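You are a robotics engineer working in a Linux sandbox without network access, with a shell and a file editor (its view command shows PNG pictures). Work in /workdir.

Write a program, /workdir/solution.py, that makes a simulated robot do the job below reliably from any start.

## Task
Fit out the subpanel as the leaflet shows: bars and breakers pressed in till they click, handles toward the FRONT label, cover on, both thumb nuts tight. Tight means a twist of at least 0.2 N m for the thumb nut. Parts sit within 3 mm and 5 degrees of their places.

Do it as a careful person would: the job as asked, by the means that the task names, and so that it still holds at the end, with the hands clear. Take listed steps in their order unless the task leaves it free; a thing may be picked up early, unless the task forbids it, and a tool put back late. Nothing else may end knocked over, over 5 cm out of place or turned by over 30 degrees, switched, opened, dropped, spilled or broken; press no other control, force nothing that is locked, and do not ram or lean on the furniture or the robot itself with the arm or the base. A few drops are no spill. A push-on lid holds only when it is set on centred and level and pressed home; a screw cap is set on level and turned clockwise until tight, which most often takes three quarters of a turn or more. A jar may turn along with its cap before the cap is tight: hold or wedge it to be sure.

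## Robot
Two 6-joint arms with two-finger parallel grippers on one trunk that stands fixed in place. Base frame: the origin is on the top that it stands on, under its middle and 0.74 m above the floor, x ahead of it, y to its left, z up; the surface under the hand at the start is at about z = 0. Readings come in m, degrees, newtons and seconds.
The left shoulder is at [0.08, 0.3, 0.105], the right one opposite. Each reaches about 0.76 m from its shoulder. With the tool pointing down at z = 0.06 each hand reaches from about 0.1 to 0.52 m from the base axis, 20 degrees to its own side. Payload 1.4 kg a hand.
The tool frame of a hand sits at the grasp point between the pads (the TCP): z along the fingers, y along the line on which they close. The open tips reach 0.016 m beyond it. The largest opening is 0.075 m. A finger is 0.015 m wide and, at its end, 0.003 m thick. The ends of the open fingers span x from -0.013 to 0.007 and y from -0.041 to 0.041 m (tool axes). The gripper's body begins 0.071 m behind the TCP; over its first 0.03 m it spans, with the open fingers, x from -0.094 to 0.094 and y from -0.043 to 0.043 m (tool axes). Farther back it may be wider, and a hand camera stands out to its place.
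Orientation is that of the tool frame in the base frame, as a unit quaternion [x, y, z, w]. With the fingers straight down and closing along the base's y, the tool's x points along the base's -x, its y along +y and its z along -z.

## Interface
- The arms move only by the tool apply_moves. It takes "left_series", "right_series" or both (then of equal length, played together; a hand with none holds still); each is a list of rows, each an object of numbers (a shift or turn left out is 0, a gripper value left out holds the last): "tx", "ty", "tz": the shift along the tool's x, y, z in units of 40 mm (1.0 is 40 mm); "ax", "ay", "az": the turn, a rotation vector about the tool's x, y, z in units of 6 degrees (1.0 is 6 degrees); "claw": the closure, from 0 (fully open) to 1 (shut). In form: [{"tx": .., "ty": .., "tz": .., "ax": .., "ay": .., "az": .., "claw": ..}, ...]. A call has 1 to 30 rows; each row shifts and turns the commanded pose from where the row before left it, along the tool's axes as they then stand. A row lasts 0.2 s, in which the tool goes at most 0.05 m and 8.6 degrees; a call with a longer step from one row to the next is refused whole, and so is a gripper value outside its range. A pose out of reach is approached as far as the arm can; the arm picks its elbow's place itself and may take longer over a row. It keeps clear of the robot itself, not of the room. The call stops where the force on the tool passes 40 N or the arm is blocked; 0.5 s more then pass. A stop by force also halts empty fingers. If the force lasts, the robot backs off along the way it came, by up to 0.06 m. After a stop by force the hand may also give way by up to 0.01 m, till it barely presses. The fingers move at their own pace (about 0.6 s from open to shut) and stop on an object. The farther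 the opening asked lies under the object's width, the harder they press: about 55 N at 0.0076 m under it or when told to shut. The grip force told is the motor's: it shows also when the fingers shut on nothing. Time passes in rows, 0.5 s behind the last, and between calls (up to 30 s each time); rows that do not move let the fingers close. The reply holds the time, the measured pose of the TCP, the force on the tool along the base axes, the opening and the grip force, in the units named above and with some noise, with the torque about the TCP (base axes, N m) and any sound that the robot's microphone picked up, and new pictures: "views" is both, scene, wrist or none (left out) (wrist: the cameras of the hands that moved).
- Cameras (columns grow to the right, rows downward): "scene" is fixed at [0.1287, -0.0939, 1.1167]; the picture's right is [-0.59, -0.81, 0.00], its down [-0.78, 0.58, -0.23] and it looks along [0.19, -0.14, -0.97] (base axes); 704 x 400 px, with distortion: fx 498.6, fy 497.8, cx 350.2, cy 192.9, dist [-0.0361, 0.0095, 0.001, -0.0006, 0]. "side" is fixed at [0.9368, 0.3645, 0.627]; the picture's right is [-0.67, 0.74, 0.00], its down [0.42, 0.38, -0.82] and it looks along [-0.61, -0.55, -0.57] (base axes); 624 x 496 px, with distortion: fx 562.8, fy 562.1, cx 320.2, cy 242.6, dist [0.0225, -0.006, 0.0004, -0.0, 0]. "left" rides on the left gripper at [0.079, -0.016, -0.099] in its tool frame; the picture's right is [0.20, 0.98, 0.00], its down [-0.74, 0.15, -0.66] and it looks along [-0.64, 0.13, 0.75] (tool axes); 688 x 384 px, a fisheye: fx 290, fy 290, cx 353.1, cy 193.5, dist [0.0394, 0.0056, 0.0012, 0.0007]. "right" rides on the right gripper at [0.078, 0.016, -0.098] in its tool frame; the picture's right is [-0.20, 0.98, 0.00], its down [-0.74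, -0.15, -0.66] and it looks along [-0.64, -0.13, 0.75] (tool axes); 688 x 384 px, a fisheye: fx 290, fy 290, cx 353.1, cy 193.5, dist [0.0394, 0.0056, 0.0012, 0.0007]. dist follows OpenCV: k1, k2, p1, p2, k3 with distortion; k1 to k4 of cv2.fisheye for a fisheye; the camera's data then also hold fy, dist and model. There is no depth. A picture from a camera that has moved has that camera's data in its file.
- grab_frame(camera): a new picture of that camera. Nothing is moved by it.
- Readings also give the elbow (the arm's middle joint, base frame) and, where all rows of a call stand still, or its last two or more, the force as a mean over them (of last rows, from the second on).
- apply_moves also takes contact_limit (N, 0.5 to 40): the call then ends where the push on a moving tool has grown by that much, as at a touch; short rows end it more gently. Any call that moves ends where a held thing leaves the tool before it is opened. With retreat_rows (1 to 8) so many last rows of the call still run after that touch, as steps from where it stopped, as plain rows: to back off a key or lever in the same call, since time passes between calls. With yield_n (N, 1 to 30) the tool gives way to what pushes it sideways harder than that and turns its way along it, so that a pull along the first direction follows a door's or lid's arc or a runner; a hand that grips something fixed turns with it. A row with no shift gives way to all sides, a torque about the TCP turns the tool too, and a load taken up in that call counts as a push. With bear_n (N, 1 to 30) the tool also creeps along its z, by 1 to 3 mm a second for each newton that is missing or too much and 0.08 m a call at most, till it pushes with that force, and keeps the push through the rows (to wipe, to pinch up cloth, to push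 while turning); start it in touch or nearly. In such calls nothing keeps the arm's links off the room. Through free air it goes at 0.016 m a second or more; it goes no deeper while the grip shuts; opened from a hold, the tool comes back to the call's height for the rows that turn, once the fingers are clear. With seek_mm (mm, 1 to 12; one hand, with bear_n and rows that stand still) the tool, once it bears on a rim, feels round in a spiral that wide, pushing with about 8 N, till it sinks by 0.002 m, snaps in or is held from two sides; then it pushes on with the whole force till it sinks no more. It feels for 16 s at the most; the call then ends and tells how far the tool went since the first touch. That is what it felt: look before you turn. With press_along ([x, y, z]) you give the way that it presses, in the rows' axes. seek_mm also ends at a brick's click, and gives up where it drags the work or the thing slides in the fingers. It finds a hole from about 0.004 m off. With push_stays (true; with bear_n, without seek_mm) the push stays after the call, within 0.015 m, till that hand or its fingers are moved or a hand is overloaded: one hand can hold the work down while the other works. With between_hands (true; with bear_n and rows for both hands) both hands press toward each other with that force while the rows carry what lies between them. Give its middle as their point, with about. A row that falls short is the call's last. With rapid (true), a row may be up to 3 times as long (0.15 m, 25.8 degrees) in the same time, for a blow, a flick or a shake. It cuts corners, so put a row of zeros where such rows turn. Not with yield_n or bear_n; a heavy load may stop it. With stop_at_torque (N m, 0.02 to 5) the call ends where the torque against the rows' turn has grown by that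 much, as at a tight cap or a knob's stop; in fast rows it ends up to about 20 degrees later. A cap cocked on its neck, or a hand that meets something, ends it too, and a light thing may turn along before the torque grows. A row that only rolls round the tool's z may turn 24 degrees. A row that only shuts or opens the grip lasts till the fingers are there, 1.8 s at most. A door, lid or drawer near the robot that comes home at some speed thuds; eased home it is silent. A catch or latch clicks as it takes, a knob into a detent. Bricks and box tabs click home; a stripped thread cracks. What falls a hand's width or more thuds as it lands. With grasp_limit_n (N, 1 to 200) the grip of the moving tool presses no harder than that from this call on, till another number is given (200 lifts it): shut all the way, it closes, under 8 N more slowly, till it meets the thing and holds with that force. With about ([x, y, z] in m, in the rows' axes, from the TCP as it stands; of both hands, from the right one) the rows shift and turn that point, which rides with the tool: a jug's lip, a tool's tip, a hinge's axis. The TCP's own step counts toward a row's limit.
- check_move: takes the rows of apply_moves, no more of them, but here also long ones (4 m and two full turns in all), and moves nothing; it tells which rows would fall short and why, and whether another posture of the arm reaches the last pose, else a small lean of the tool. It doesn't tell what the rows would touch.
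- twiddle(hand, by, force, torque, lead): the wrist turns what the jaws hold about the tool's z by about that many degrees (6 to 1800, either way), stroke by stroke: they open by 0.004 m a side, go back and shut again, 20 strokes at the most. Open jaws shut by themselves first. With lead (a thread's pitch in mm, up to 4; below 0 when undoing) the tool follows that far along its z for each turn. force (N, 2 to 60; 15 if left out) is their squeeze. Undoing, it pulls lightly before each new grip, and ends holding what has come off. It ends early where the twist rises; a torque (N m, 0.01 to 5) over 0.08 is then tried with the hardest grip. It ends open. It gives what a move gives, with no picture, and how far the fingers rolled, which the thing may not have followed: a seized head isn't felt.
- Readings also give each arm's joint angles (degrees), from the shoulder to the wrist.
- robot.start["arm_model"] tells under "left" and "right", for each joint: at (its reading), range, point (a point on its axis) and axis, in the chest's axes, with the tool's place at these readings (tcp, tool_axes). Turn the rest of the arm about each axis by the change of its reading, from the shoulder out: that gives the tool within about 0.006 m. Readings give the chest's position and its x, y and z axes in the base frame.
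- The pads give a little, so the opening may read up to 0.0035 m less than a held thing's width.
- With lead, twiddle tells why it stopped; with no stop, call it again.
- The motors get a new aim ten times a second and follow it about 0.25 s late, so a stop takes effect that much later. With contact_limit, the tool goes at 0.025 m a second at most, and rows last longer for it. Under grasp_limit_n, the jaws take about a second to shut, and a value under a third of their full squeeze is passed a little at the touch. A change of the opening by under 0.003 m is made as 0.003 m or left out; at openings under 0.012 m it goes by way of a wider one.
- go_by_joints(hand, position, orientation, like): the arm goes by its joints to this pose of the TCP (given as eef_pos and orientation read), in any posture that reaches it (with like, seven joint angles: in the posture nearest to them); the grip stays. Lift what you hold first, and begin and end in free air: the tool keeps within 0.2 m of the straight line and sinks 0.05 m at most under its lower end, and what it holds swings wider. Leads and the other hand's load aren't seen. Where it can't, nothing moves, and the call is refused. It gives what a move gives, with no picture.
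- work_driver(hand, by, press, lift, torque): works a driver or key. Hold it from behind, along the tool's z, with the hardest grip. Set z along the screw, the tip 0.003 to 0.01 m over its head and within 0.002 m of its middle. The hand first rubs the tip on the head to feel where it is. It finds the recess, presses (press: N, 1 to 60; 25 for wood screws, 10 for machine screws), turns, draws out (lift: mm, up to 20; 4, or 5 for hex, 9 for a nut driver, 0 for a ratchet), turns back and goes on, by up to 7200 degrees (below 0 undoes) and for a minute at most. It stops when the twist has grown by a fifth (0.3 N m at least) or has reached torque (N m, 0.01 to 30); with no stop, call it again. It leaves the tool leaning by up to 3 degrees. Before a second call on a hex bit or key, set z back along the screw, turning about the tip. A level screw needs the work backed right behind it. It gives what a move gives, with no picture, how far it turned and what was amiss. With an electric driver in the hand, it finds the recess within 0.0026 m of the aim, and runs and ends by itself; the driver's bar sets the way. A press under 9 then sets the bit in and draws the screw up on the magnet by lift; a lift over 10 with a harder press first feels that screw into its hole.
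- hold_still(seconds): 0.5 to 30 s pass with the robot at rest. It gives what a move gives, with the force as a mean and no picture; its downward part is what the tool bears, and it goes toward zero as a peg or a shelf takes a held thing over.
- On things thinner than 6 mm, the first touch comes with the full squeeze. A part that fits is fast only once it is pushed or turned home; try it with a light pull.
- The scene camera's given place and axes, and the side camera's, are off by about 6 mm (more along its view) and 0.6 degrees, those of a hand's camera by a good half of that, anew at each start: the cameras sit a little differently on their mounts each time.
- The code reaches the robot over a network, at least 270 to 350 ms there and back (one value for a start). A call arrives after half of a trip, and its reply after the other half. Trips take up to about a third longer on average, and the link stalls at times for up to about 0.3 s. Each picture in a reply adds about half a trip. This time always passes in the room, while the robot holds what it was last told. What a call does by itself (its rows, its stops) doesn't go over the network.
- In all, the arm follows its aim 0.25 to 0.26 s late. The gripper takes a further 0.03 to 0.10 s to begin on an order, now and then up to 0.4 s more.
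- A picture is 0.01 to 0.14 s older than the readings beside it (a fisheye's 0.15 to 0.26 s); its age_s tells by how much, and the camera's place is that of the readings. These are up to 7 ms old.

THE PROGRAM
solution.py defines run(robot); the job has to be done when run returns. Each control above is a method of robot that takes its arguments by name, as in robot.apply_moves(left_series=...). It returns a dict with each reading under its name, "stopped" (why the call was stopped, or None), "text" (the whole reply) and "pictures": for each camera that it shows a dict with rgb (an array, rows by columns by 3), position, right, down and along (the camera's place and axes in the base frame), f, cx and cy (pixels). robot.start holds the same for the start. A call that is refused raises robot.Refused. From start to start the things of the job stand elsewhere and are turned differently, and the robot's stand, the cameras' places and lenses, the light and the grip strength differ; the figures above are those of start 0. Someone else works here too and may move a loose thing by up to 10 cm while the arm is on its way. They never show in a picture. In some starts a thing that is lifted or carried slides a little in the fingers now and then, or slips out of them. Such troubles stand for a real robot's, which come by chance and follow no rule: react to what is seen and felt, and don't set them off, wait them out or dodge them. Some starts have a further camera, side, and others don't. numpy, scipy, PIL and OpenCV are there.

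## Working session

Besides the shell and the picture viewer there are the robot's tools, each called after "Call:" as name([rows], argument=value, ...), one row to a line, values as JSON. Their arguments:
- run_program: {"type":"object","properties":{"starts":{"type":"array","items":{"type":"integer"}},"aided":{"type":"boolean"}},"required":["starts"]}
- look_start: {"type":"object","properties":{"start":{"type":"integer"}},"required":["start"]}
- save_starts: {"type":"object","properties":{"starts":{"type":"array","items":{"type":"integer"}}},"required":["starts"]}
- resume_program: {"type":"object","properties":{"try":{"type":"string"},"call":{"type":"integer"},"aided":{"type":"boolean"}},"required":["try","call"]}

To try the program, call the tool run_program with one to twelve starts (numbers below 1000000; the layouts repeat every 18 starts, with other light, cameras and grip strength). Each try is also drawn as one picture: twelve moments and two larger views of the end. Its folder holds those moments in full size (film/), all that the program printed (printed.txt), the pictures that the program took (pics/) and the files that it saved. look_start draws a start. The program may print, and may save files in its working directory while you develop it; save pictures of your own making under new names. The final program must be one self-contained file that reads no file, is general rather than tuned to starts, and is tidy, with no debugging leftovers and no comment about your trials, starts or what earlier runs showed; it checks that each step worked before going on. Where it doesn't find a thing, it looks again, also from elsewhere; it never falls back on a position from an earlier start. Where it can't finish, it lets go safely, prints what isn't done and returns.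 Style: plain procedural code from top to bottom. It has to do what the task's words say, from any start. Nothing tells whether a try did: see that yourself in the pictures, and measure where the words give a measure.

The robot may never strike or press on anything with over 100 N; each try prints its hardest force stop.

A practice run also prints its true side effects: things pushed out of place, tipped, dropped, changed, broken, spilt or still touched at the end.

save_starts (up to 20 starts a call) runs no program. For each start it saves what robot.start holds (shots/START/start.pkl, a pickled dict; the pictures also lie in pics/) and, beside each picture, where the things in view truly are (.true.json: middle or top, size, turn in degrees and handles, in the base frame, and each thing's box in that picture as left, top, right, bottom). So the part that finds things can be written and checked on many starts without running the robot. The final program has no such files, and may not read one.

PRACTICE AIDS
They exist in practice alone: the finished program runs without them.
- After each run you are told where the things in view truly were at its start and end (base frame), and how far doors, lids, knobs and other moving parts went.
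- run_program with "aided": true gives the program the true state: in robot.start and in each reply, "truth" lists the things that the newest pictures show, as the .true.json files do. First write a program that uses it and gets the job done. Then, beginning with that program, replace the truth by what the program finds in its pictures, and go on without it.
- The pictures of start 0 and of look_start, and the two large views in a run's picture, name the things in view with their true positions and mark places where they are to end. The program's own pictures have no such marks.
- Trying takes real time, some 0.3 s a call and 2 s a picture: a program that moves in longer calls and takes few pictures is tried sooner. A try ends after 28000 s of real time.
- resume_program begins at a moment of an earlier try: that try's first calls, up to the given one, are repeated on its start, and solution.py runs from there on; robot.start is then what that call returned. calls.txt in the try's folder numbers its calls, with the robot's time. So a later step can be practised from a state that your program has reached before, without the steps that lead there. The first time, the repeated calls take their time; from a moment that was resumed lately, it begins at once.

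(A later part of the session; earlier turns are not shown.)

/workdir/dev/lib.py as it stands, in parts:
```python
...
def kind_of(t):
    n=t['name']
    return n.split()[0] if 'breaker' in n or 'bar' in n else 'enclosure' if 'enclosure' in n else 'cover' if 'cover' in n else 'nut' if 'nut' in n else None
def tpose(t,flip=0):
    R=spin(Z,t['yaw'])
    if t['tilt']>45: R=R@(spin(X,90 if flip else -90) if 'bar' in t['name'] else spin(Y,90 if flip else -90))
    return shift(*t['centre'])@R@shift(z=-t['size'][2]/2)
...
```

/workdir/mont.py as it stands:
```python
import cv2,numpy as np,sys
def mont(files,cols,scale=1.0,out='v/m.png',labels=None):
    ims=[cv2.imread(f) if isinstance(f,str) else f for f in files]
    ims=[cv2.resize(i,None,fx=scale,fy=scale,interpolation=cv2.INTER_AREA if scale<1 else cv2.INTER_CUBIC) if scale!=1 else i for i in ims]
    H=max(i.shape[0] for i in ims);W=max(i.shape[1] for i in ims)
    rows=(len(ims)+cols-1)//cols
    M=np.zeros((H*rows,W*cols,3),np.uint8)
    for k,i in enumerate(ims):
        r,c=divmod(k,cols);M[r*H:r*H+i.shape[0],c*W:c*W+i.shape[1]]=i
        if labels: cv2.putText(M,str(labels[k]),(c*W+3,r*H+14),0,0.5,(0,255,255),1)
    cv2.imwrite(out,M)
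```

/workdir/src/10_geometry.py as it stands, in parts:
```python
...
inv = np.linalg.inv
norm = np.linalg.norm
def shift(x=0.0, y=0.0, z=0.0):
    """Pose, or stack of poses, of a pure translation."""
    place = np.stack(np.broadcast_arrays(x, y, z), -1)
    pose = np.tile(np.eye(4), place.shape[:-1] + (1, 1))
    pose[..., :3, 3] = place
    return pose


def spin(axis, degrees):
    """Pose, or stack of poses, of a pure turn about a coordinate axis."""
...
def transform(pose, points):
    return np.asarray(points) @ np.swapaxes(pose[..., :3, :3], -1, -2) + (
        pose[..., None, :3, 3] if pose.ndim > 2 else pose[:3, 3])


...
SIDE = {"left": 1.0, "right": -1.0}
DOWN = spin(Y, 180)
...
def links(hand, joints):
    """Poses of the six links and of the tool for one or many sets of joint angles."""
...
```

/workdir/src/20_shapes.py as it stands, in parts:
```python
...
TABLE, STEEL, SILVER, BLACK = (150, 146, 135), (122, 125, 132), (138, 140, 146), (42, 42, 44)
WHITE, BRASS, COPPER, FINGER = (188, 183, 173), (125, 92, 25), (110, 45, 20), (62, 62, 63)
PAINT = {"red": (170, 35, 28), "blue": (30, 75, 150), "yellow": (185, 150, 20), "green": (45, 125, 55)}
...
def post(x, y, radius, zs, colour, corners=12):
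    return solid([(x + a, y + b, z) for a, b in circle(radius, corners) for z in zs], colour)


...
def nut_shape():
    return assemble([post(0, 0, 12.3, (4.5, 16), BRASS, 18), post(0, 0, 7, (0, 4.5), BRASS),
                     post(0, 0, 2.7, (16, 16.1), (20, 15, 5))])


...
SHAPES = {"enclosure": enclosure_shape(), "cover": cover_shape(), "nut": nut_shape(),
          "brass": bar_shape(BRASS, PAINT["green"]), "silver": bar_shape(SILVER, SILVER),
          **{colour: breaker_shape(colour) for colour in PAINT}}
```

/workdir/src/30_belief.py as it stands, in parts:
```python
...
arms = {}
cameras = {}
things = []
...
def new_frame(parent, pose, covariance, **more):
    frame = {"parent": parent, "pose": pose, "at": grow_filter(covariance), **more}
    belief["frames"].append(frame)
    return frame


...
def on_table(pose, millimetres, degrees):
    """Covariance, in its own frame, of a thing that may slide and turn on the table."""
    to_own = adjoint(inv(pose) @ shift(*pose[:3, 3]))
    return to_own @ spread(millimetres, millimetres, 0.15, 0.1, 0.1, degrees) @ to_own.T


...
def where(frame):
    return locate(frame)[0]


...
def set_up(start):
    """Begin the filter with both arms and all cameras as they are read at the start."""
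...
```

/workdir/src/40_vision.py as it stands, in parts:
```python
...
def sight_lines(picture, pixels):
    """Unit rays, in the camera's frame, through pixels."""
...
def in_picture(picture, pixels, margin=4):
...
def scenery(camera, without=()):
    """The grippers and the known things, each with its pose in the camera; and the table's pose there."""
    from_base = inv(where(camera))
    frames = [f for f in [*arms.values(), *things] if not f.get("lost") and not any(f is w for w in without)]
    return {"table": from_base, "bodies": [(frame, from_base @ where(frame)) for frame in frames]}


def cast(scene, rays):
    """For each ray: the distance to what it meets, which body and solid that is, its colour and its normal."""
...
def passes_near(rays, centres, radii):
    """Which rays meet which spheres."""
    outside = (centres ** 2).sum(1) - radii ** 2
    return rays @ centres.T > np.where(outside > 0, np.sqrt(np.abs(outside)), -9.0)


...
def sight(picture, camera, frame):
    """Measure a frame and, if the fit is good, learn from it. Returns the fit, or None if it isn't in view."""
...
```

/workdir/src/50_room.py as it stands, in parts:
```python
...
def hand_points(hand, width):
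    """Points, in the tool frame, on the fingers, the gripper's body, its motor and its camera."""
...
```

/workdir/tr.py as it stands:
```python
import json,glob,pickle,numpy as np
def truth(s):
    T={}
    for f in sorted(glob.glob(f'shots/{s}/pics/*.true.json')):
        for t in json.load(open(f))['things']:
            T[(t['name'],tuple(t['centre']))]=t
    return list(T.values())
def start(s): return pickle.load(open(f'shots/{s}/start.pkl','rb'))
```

View /workdir/v/m1.png

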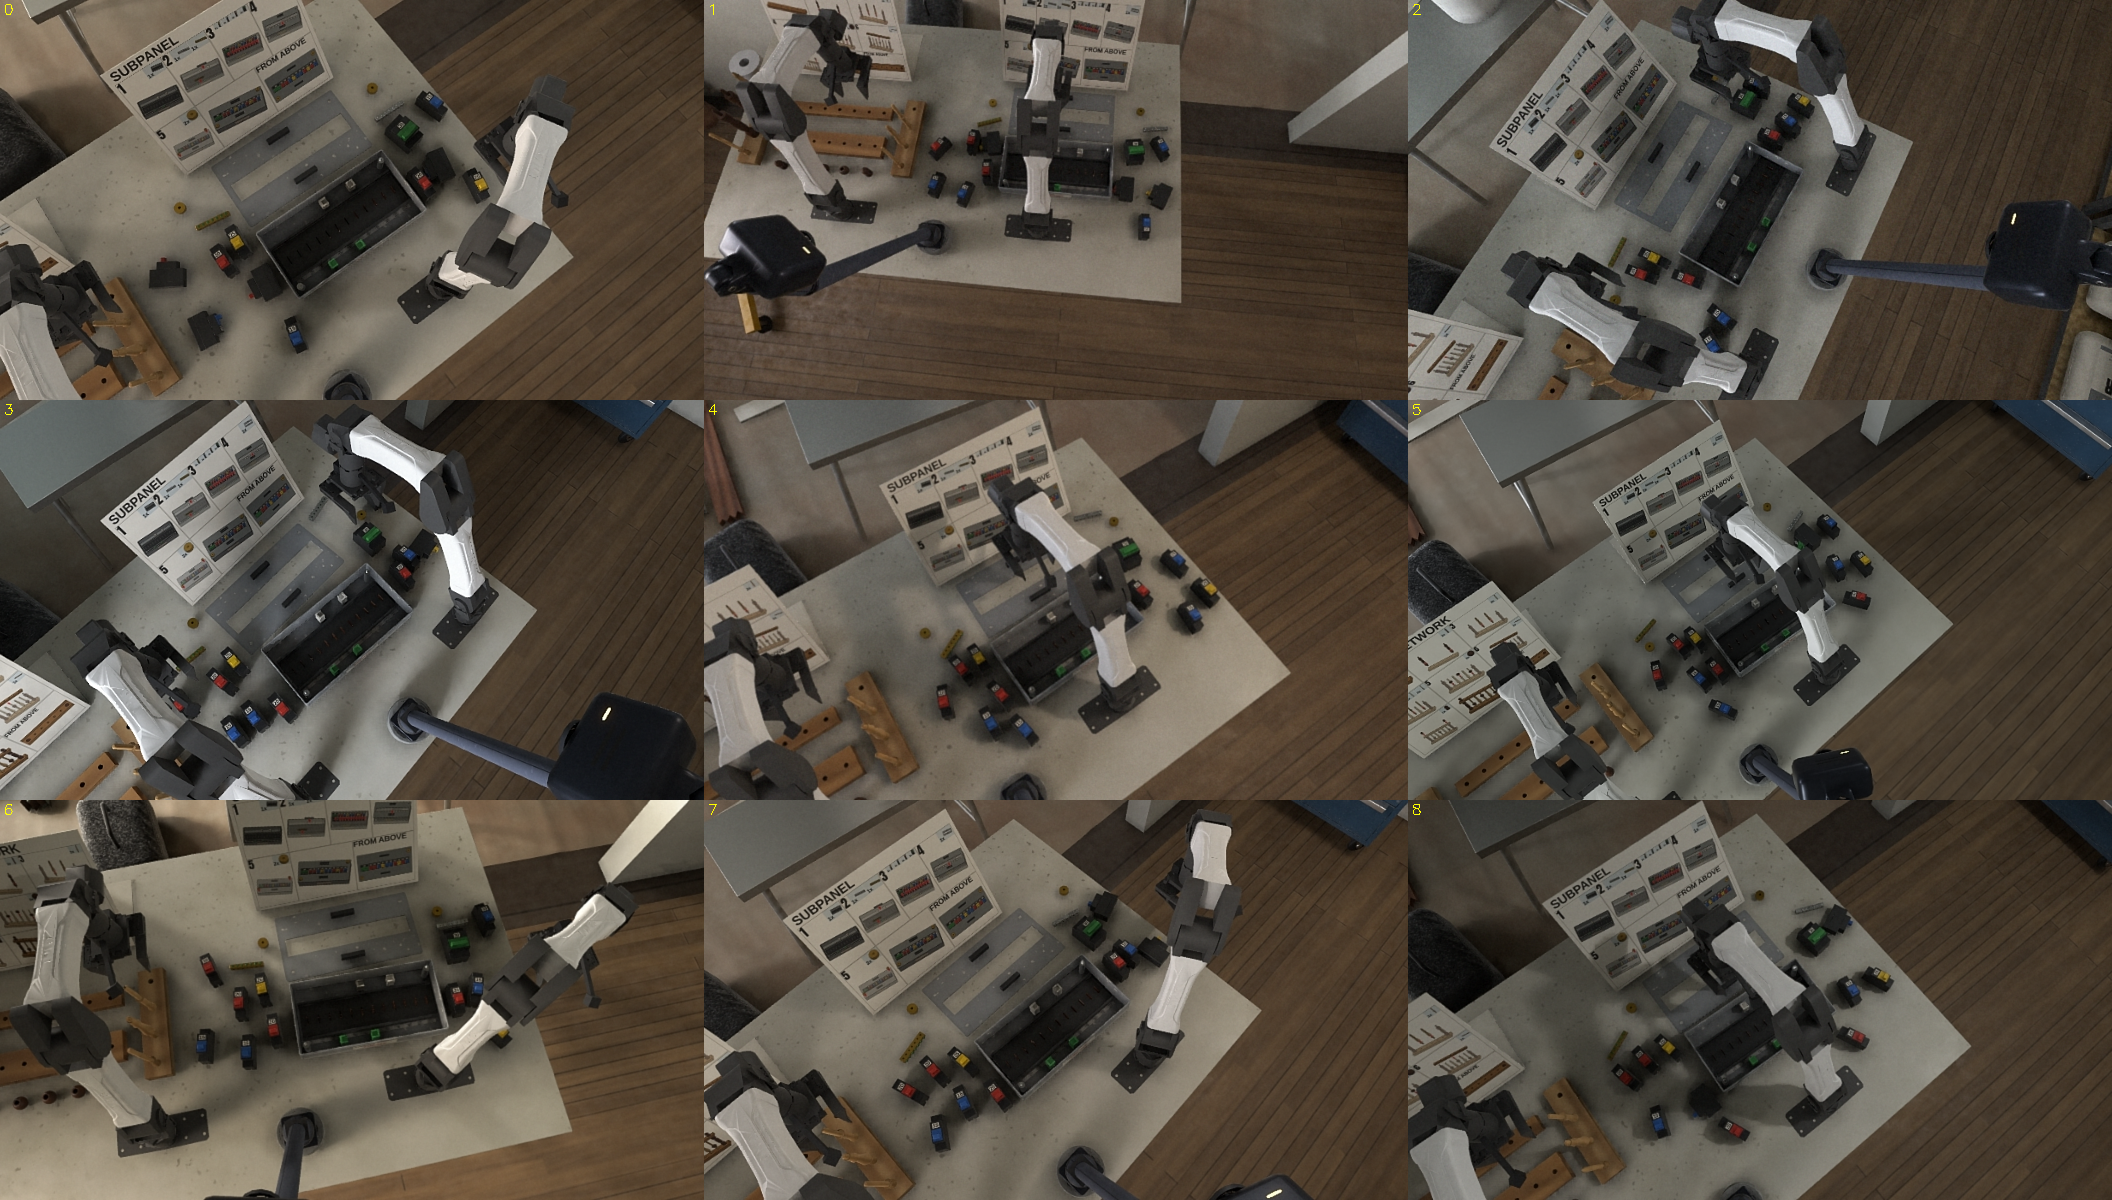

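View /workdir/v/m2.png

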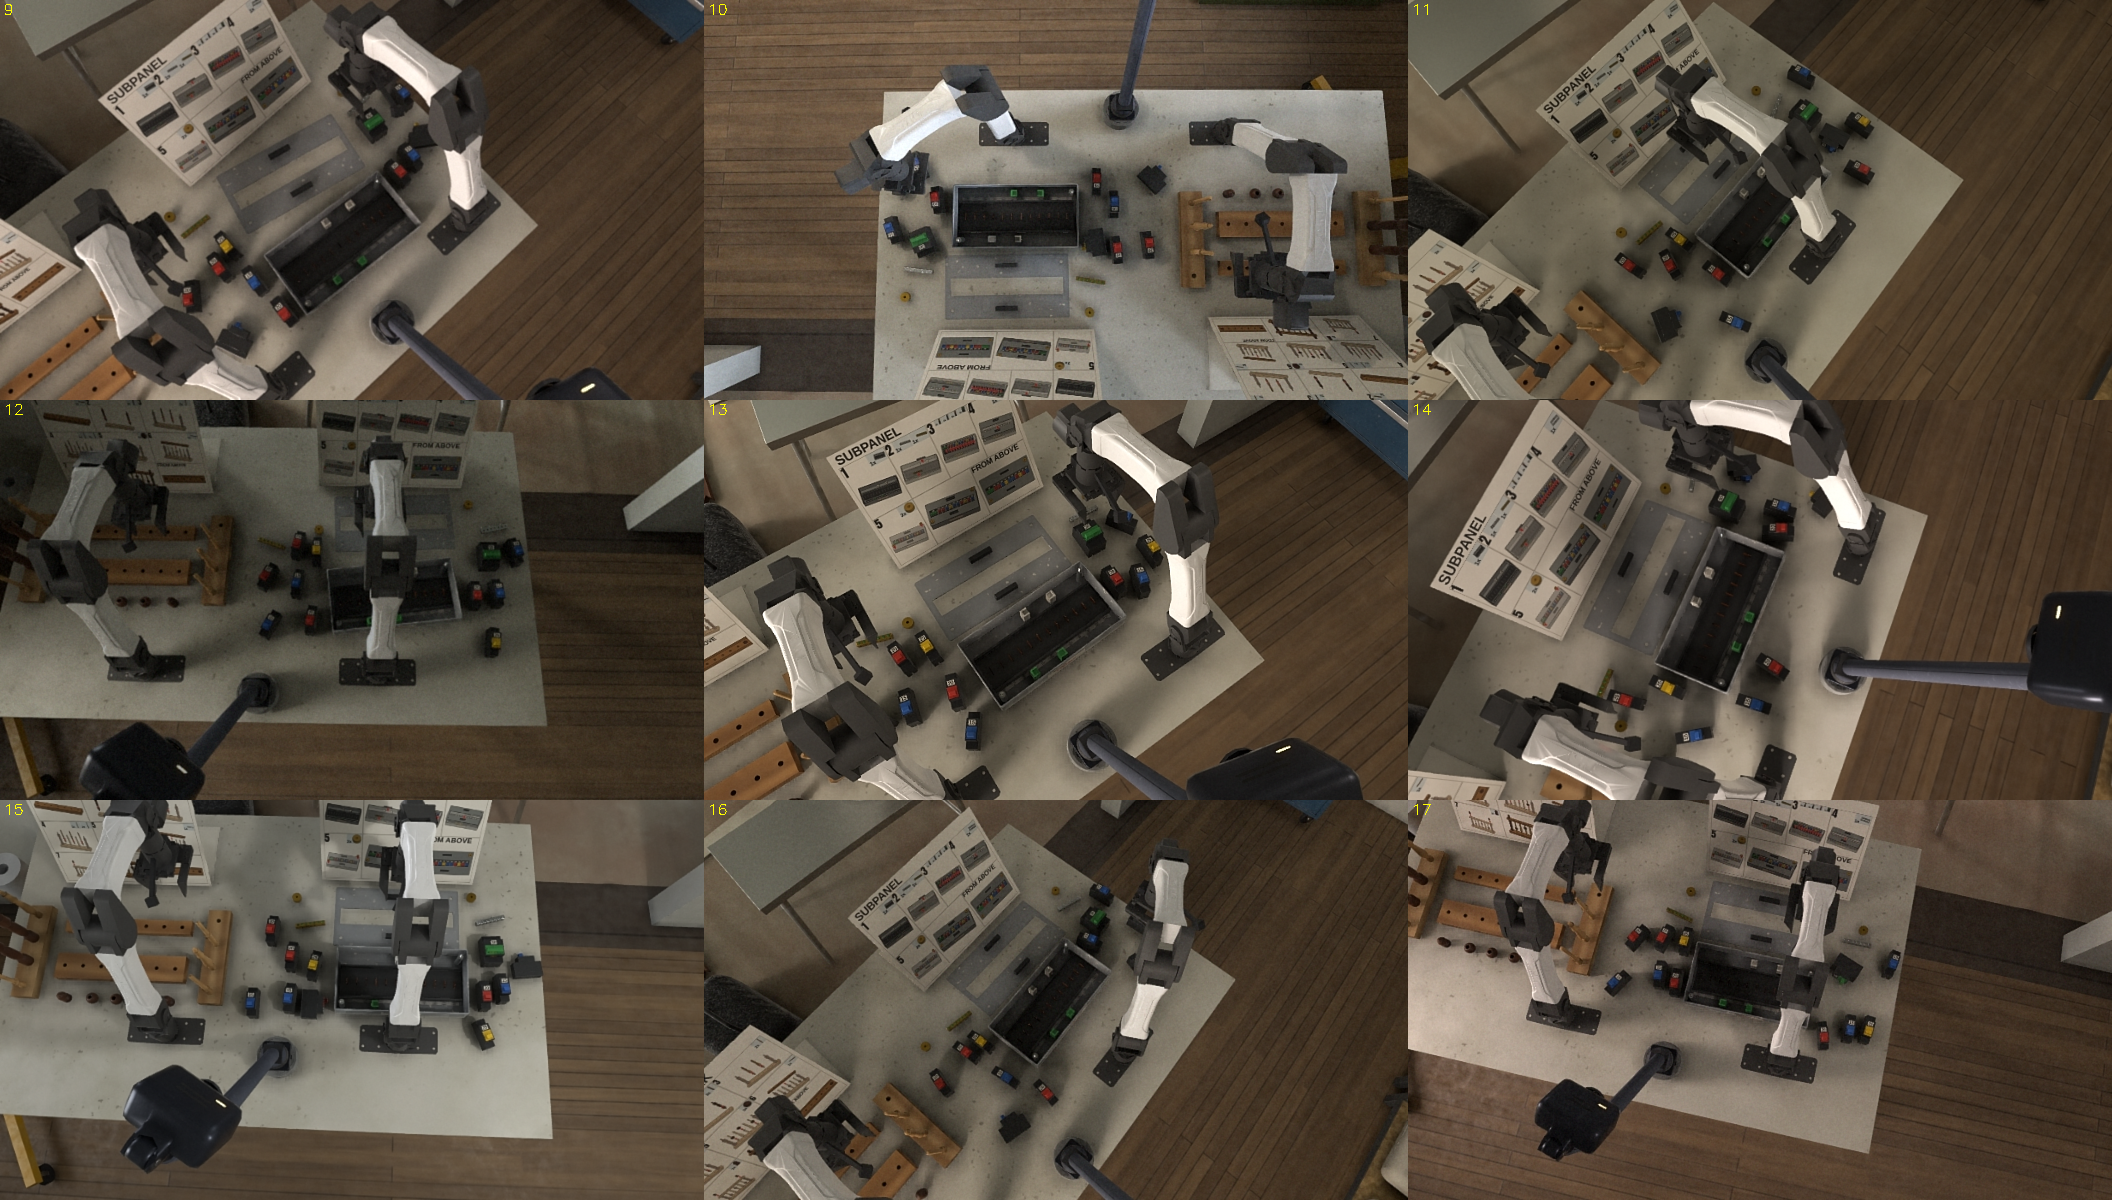

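```bash
cd /workdir; cat > exp/col1.py <<'E'
exec(open('dev/lib.py').read())
S={}
for s in range(18):
    st=start(s);set_up(st);print(s,np.round(st['pictures']['scene']['position'],2),end=' ')
    for t in truth(s):
        k=kind_of(t)
        if k and t['tilt']<45:
            T=tpose(t);things.append(new_frame(None,T,on_table(T,1,.7),kind=k,shape=SHAPES[k]))
    pic=st['pictures']['scene'];cam=cameras['scene'];good=[]
    for t in things:
        f=sight(pic,cam,t)
        if f and f['support']>.6: good.append(t)
    h,w=pic['rgb'].shape[:2];px=np.stack(np.meshgrid(np.arange(w),np.arange(h)),-1).reshape(-1,2).astype(float)
    t0=time.time();rays=sight_lines(pic,px);sc=scenery(cam);d,b,p,c,n=cast(sc,rays);dt=time.time()-t0
    P=transform(where(cam),rays*d[:,None]);rgb=pic['rgb'].reshape(-1,3).astype(float)
    m=(b<0)&(P[:,0]>.1)&(P[:,0]<.55)&(abs(P[:,1])<.35);v=rgb[m];l=v.sum(1);ref=np.median(v[(l>np.quantile(l,.5))&(l<np.quantile(l,.85))],0)
    print(ref,len(good),round(dt,2))
    key=(c@[1,256,65536]).reshape(h,w).astype(np.float32);k3=np.ones((3,3),np.uint8);inner=(cv2.erode(key,k3)==cv2.dilate(key,k3)).ravel()
    for i,(fr,_) in enumerate(sc['bodies']):
        if any(fr is g for g in good):
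            for col in np.unique(c[b==i],axis=0):
                mm_=(b==i)&(c==col).all(1)&(inner|(fr['kind'] in('brass','silver'))|(col==WHITE).all())
                if mm_.sum()>3: S.setdefault(('brk' if fr['kind'] in PAINT else fr['kind'],tuple(col.astype(int).tolist())),[]).append(np.median(rgb[mm_]/ref,0))
for k,v in S.items():
    v=np.array(v);print(k,len(v),'model',np.array(k[1])/TABLE,'med',np.median(v,0),'lo',np.quantile(v,.05,0),'hi',np.quantile(v,.95,0))
E
OMP_NUM_THREADS=1 python exp/col1.py
```

```text
0 [ 0.13 -0.09  1.12] [111. 104.  91.] 10 0.1
1 [-0.15 -0.36  1.11] [102.  94.  84.] 11 0.08
2 [0.1  0.18 1.07] [97. 97. 91.] 12 0.1
3 [0.04 0.13 1.03] [120. 119. 112.] 13 0.09
4 [-0.07 -0.05  1.14] [103.  95.  83.] 13 0.09
5 [-0.1   0.1   1.43] [95. 95. 87.] 13 0.09
6 [-0.06 -0.1   1.08] [103.  96.  81.] 14 0.1
7 [0.03 0.05 1.04] [112. 105.  91.] 12 0.09
8 [ 0.12 -0.13  1.14] [89. 83. 73.] 12 0.09
9 [0.07 0.06 1.04] [118. 108.  95.] 11 0.09
10 [ 0.35 -0.18  1.16] [123. 118. 107.] 10 0.09
11 [ 0.05 -0.03  1.14] [99. 91. 74.] 11 0.09
12 [-0.08 -0.22  1.12] [73. 70. 59.] 12 0.1
13 [-0.04  0.1   1.01] [120. 111.  95.] 15 0.1
14 [0.13 0.16 1.08] [116. 106.  93.] 12 0.1
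15 [-0.11 -0.2   1.13] [108. 106.  95.] 11 0.09
16 [ 0.07 -0.01  1.14] [101.  93.  80.] 11 0.09
17 [-0.03 -0.24  1.43] [116. 104.  91.] 13 0.09
('cover', (42, 42, 44)) 15 model [0.28  0.288 0.326] med [0.221 0.242 0.253] lo [0.188 0.193 0.195] hi [0.307 0.311 0.334]
('cover', (122, 125, 132)) 16 model [0.813 0.856 0.978] med [0.714 0.745 0.815] lo [0.65  0.666 0.719] hi [0.799 0.834 0.929]
('silver', (25, 25, 25)) 9 model [0.167 0.171 0.185] med [0.474 0.471 0.451] lo [0.307 0.31  0.287] hi [0.636 0.647 0.659]
('silver', (138, 140, 146)) 14 model [0.92  0.959 1.081] med [0.668 0.673 0.684] lo [0.569 0.576 0.584] hi [0.906 0.923 0.951]
('brk', (42, 42, 44)) 163 model [0.28  0.288 0.326] med [0.214 0.219 0.222] lo [0.143 0.137 0.143] hi [0.296 0.301 0.316]
('brk', (45, 125, 55)) 16 model [0.3   0.856 0.407] med [0.316 0.699 0.385] lo [0.271 0.578 0.321] hi [0.454 0.941 0.579]
('brk', (188, 183, 173)) 162 model [1.253 1.253 1.281] med [0.922 0.928 0.967] lo [0.671 0.689 0.699] hi [1.174 1.16  1.235]
('brk', (170, 35, 28)) 63 model [1.133 0.24  0.207] med [0.99  0.329 0.297] lo [0.708 0.233 0.219] hi [1.166 0.421 0.417]
('brk', (30, 75, 150)) 57 model [0.2   0.514 1.111] med [0.32  0.55  1.036] lo [0.223 0.414 0.809] hi [0.411 0.655 1.25 ]
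('brk', (185, 150, 20)) 26 model [1.233 1.027 0.148] med [1.27  1.069 0.267] lo [1.078 0.905 0.211] hi [1.492 1.312 0.472]
('nut', (125, 92, 25)) 18 model [0.833 0.63  0.185] med [0.765 0.638 0.242] lo [0.584 0.467 0.167] hi [0.884 0.733 0.326]
('brass', (45, 125, 55)) 3 model [0.3   0.856 0.407] med [0.446 0.505 0.263] lo [0.442 0.493 0.251] hi [0.487 0.56  0.278]
('brass', (125, 92, 25)) 3 model [0.833 0.63  0.185] med [0.56  0.519 0.269] lo [0.491 0.449 0.22 ] hi [0.581 0.53  0.283]
('enclosure', (42, 42, 44)) 2 model [0.28  0.288 0.326] med [0.179 0.179 0.176] lo [0.175 0.177 0.173] hi [0.183 0.18  0.179]
('enclosure', (50, 150, 70)) 2 model [0.333 1.027 0.519] med [0.237 0.556 0.278] lo [0.233 0.55  0.272] hi [0.241 0.562 0.284]
('enclosure', (60, 60, 62)) 2 model [0.4   0.411 0.459] med [0.169 0.168 0.164] lo [0.157 0.157 0.15 ] hi [0.182 0.179 0.177]
('enclosure', (100, 100, 102)) 2 model [0.667 0.685 0.756] med [0.309 0.318 0.329] lo [0.302 0.313 0.322] hi [0.316 0.324 0.336]
('enclosure', (122, 125, 132)) 2 model [0.813 0.856 0.978] med [0.595 0.612 0.646] lo [0.575 0.596 0.631] hi [0.614 0.629 0.661]
('enclosure', (150, 145, 138)) 2 model [1.    0.993 1.022] med [0.431 0.438 0.458] lo [0.399 0.401 0.415] hi [0.463 0.475 0.501]
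('enclosure', (188, 183, 173)) 2 model [1.253 1.253 1.281] med [0.715 0.718 0.748] lo [0.631 0.634 0.664] hi [0.799 0.802 0.833]
('brass', (25, 25, 25)) 2 model [0.167 0.171 0.185] med [0.478 0.412 0.214] lo [0.393 0.341 0.145] hi [0.564 0.483 0.283]
```

```bash
cd /workdir; python - <<'E'
import re
s=open('src/20_shapes.py').read()
s=s.replace("post(0, 0, 12.3, (4.5, 16), BRASS, 18)","post(0, 0, 12.55, (4.5, 16), BRASS, 18)")
open('src/20_shapes.py','w').write(s)
E
cat > src/65_finding.py <<'E'
# ---------------------------------------------------------------- finding things

POLE = np.array([-0.02, 0.0])


def stances_for(kind):
    """The poses in which a thing can rest on the table, the usual ones first."""
    turns = [np.eye(4)]
    if kind in PAINT:
        turns += [spin(Y, 90), spin(Y, -90), spin(X, 90), spin(X, -90)]
    elif kind in ("brass", "silver"):
        turns += [spin(X, 90), spin(X, 180)]
    elif kind == "nut":
        turns += [spin(X, 180)]
    corners = [transform(turn, SHAPES[kind]["points"]) for turn in turns]
    return [shift(*-(c.max(0) + c.min(0))[:2] / 2, -c[:, Z].min()) @ turn for turn, c in zip(turns, corners)]


STANCES = {kind: stances_for(kind) for kind in SHAPES}


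def misfit(seen, colour):
    """From 0 to 1: how unlike a colour, in light or shade, are the colours seen (relative to the table's)."""
    wanted = np.asarray(colour, np.float32) / np.float32(TABLE)
    light, wanted_light = seen.mean(-1, keepdims=True), wanted.mean(-1, keepdims=True)
    tint, wanted_tint = (seen - light) / (light + 0.15), (wanted - wanted_light) / (wanted_light + 0.15)
    share = (tint * wanted_tint).sum(-1, keepdims=True) / ((wanted_tint ** 2).sum(-1, keepdims=True) + 1e-6)
    off_tint = norm(tint - np.clip(share, 0.55, 1.3) * wanted_tint, axis=-1)
    off_light = np.abs(np.log((light + 0.1) / (wanted_light + 0.1))[..., 0] + 0.2)
    return np.clip(np.maximum((off_tint - 0.08) / 0.22, (off_light - 0.45) / 0.3), 0, 1)


def robot_spheres(camera):
    """Centres, in the camera's frame, and radii of spheres that cover the robot, save the camera's own hand."""
    spheres = [(*POLE, z, 0.06 if z < 0.1 else 0.035) for z in np.arange(0, 0.8, 0.03)]
    for hand, arm in arms.items():
        chain = [link[:3, 3] for link in arm["parent"]["pose"] @ np.array(links(hand, arm["joints"]))]
        spheres += [(x, 0.3 * SIDE[hand] + y, 0, 0.035) for x in (0, 0.03) for y in np.linspace(-0.085, 0.085, 7)]
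        joints = [chain[0] * (1, 1, 0), *chain[1:5]][:4 if camera["parent"] is arm else 5]
        spheres += [(*p, 0.06) for a, b in zip(joints, joints[1:]) for p in np.linspace(a, b, 7)]
        if camera["parent"] is not arm:
            spheres += [(*p, 0.025) for p in transform(where(arm), hand_points(hand, arm["width"])[::2])]
    spheres = np.array(spheres)
    centres = transform(inv(where(camera)), spheres[:, :3])
    outside = norm(centres, axis=1) > 1.2 * spheres[:, 3]
    return centres[outside], spheres[outside, 3]


def compare(picture, camera):
    """Set a picture against what is known: for each pixel, its colour and how far that is unexplained."""
    height, width = picture["rgb"].shape[:2]
    pixels = np.stack(np.meshgrid(np.arange(width), np.arange(height)), -1).reshape(-1, 2).astype(float)
    rays, scene, eye = sight_lines(picture, pixels), scenery(camera), where(camera)
    depth, body, _, colour, _ = cast(scene, rays)
    places = transform(eye, rays * depth[:, None])
    shown = in_picture(picture, pixels, 1) & (np.abs(places[:, :2] - (0.4, 0)) < (0.5, 0.85)).all(1) & (body != 0) & (body != 1)
    for sphere in zip(*robot_spheres(camera)):
        shown &= ~passes_near(rays, sphere[0][None], sphere[1])[:, 0]
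    colours = cv2.GaussianBlur(picture["rgb"].astype(np.float32), (0, 0), 0.7).reshape(-1, 3)
    bare = colours[shown & (body < 0) & (np.abs(places[:, :2] - (0.3, 0)) < (0.25, 0.4)).all(1)]
    bare = bare if len(bare) > 500 else colours
    low, high = np.quantile(bare.sum(1), (0.5, 0.85))
    seen = colours / np.median(bare[(bare.sum(1) >= low) & (bare.sum(1) <= high)], 0)
    odd = misfit(seen, colour) * shown
    return {"picture": picture, "camera": camera, "scene": scene, "eye": eye, "size": (height, width), "pixels": pixels,
            "rays": rays, "depth": depth, "body": body, "places": places, "shown": shown, "seen": seen, "odd": odd}


def top_view(shape, stance):
    """Some points of a shape that show from above, with their colours; every colour gets its share."""
    corners = transform(stance, shape["points"])
    spots = np.random.default_rng(0).uniform(corners.min(0), corners.max(0), (1500, 3))
    eye = shift(z=3.0) @ DOWN
    rays = transform(inv(eye), spots)
    rays /= norm(rays, axis=1, keepdims=True)
    depth, body, _, colour, _ = cast({"table": inv(eye), "bodies": [({"shape": shape}, inv(eye) @ stance)]}, rays)
    chosen = []
    for paint in np.unique(colour[body == 0], axis=0):
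        alike = np.flatnonzero((body == 0) & (colour == paint).all(1))
        chosen += list(alike[:round(np.sqrt(len(alike)) * 0.8)])
    return transform(eye, rays[chosen] * depth[chosen, None]), colour[chosen]
E
cat > exp/det0.py <<'E'
exec(open('dev/lib.py').read())
ims=[]
for s in eval(sys.argv[1]):
    st=start(s);set_up(st);cam=sys.argv[2]
    t0=time.time();v=compare(st['pictures'][cam],cameras[cam]);print(time.time()-t0)
    im=(255*(st['pictures'][cam]['rgb'][...,::-1]/255.)**.7).astype(np.uint8);o=v['odd'].reshape(v['size'])
    im[...,2]=np.maximum(im[...,2],o*255);im[~v['shown'].reshape(v['size']),0]=200
    ims.append(im)
mont(ims,3,1,'v/m1.png')
E
OMP_NUM_THREADS=1 python exp/det0.py "(0,1,8,10,12,13)" scene
```

```text
0.22440075874328613
0.18768954277038574
0.1724259853363037
0.163527250289917
0.16419219970703125
0.17927312850952148
```

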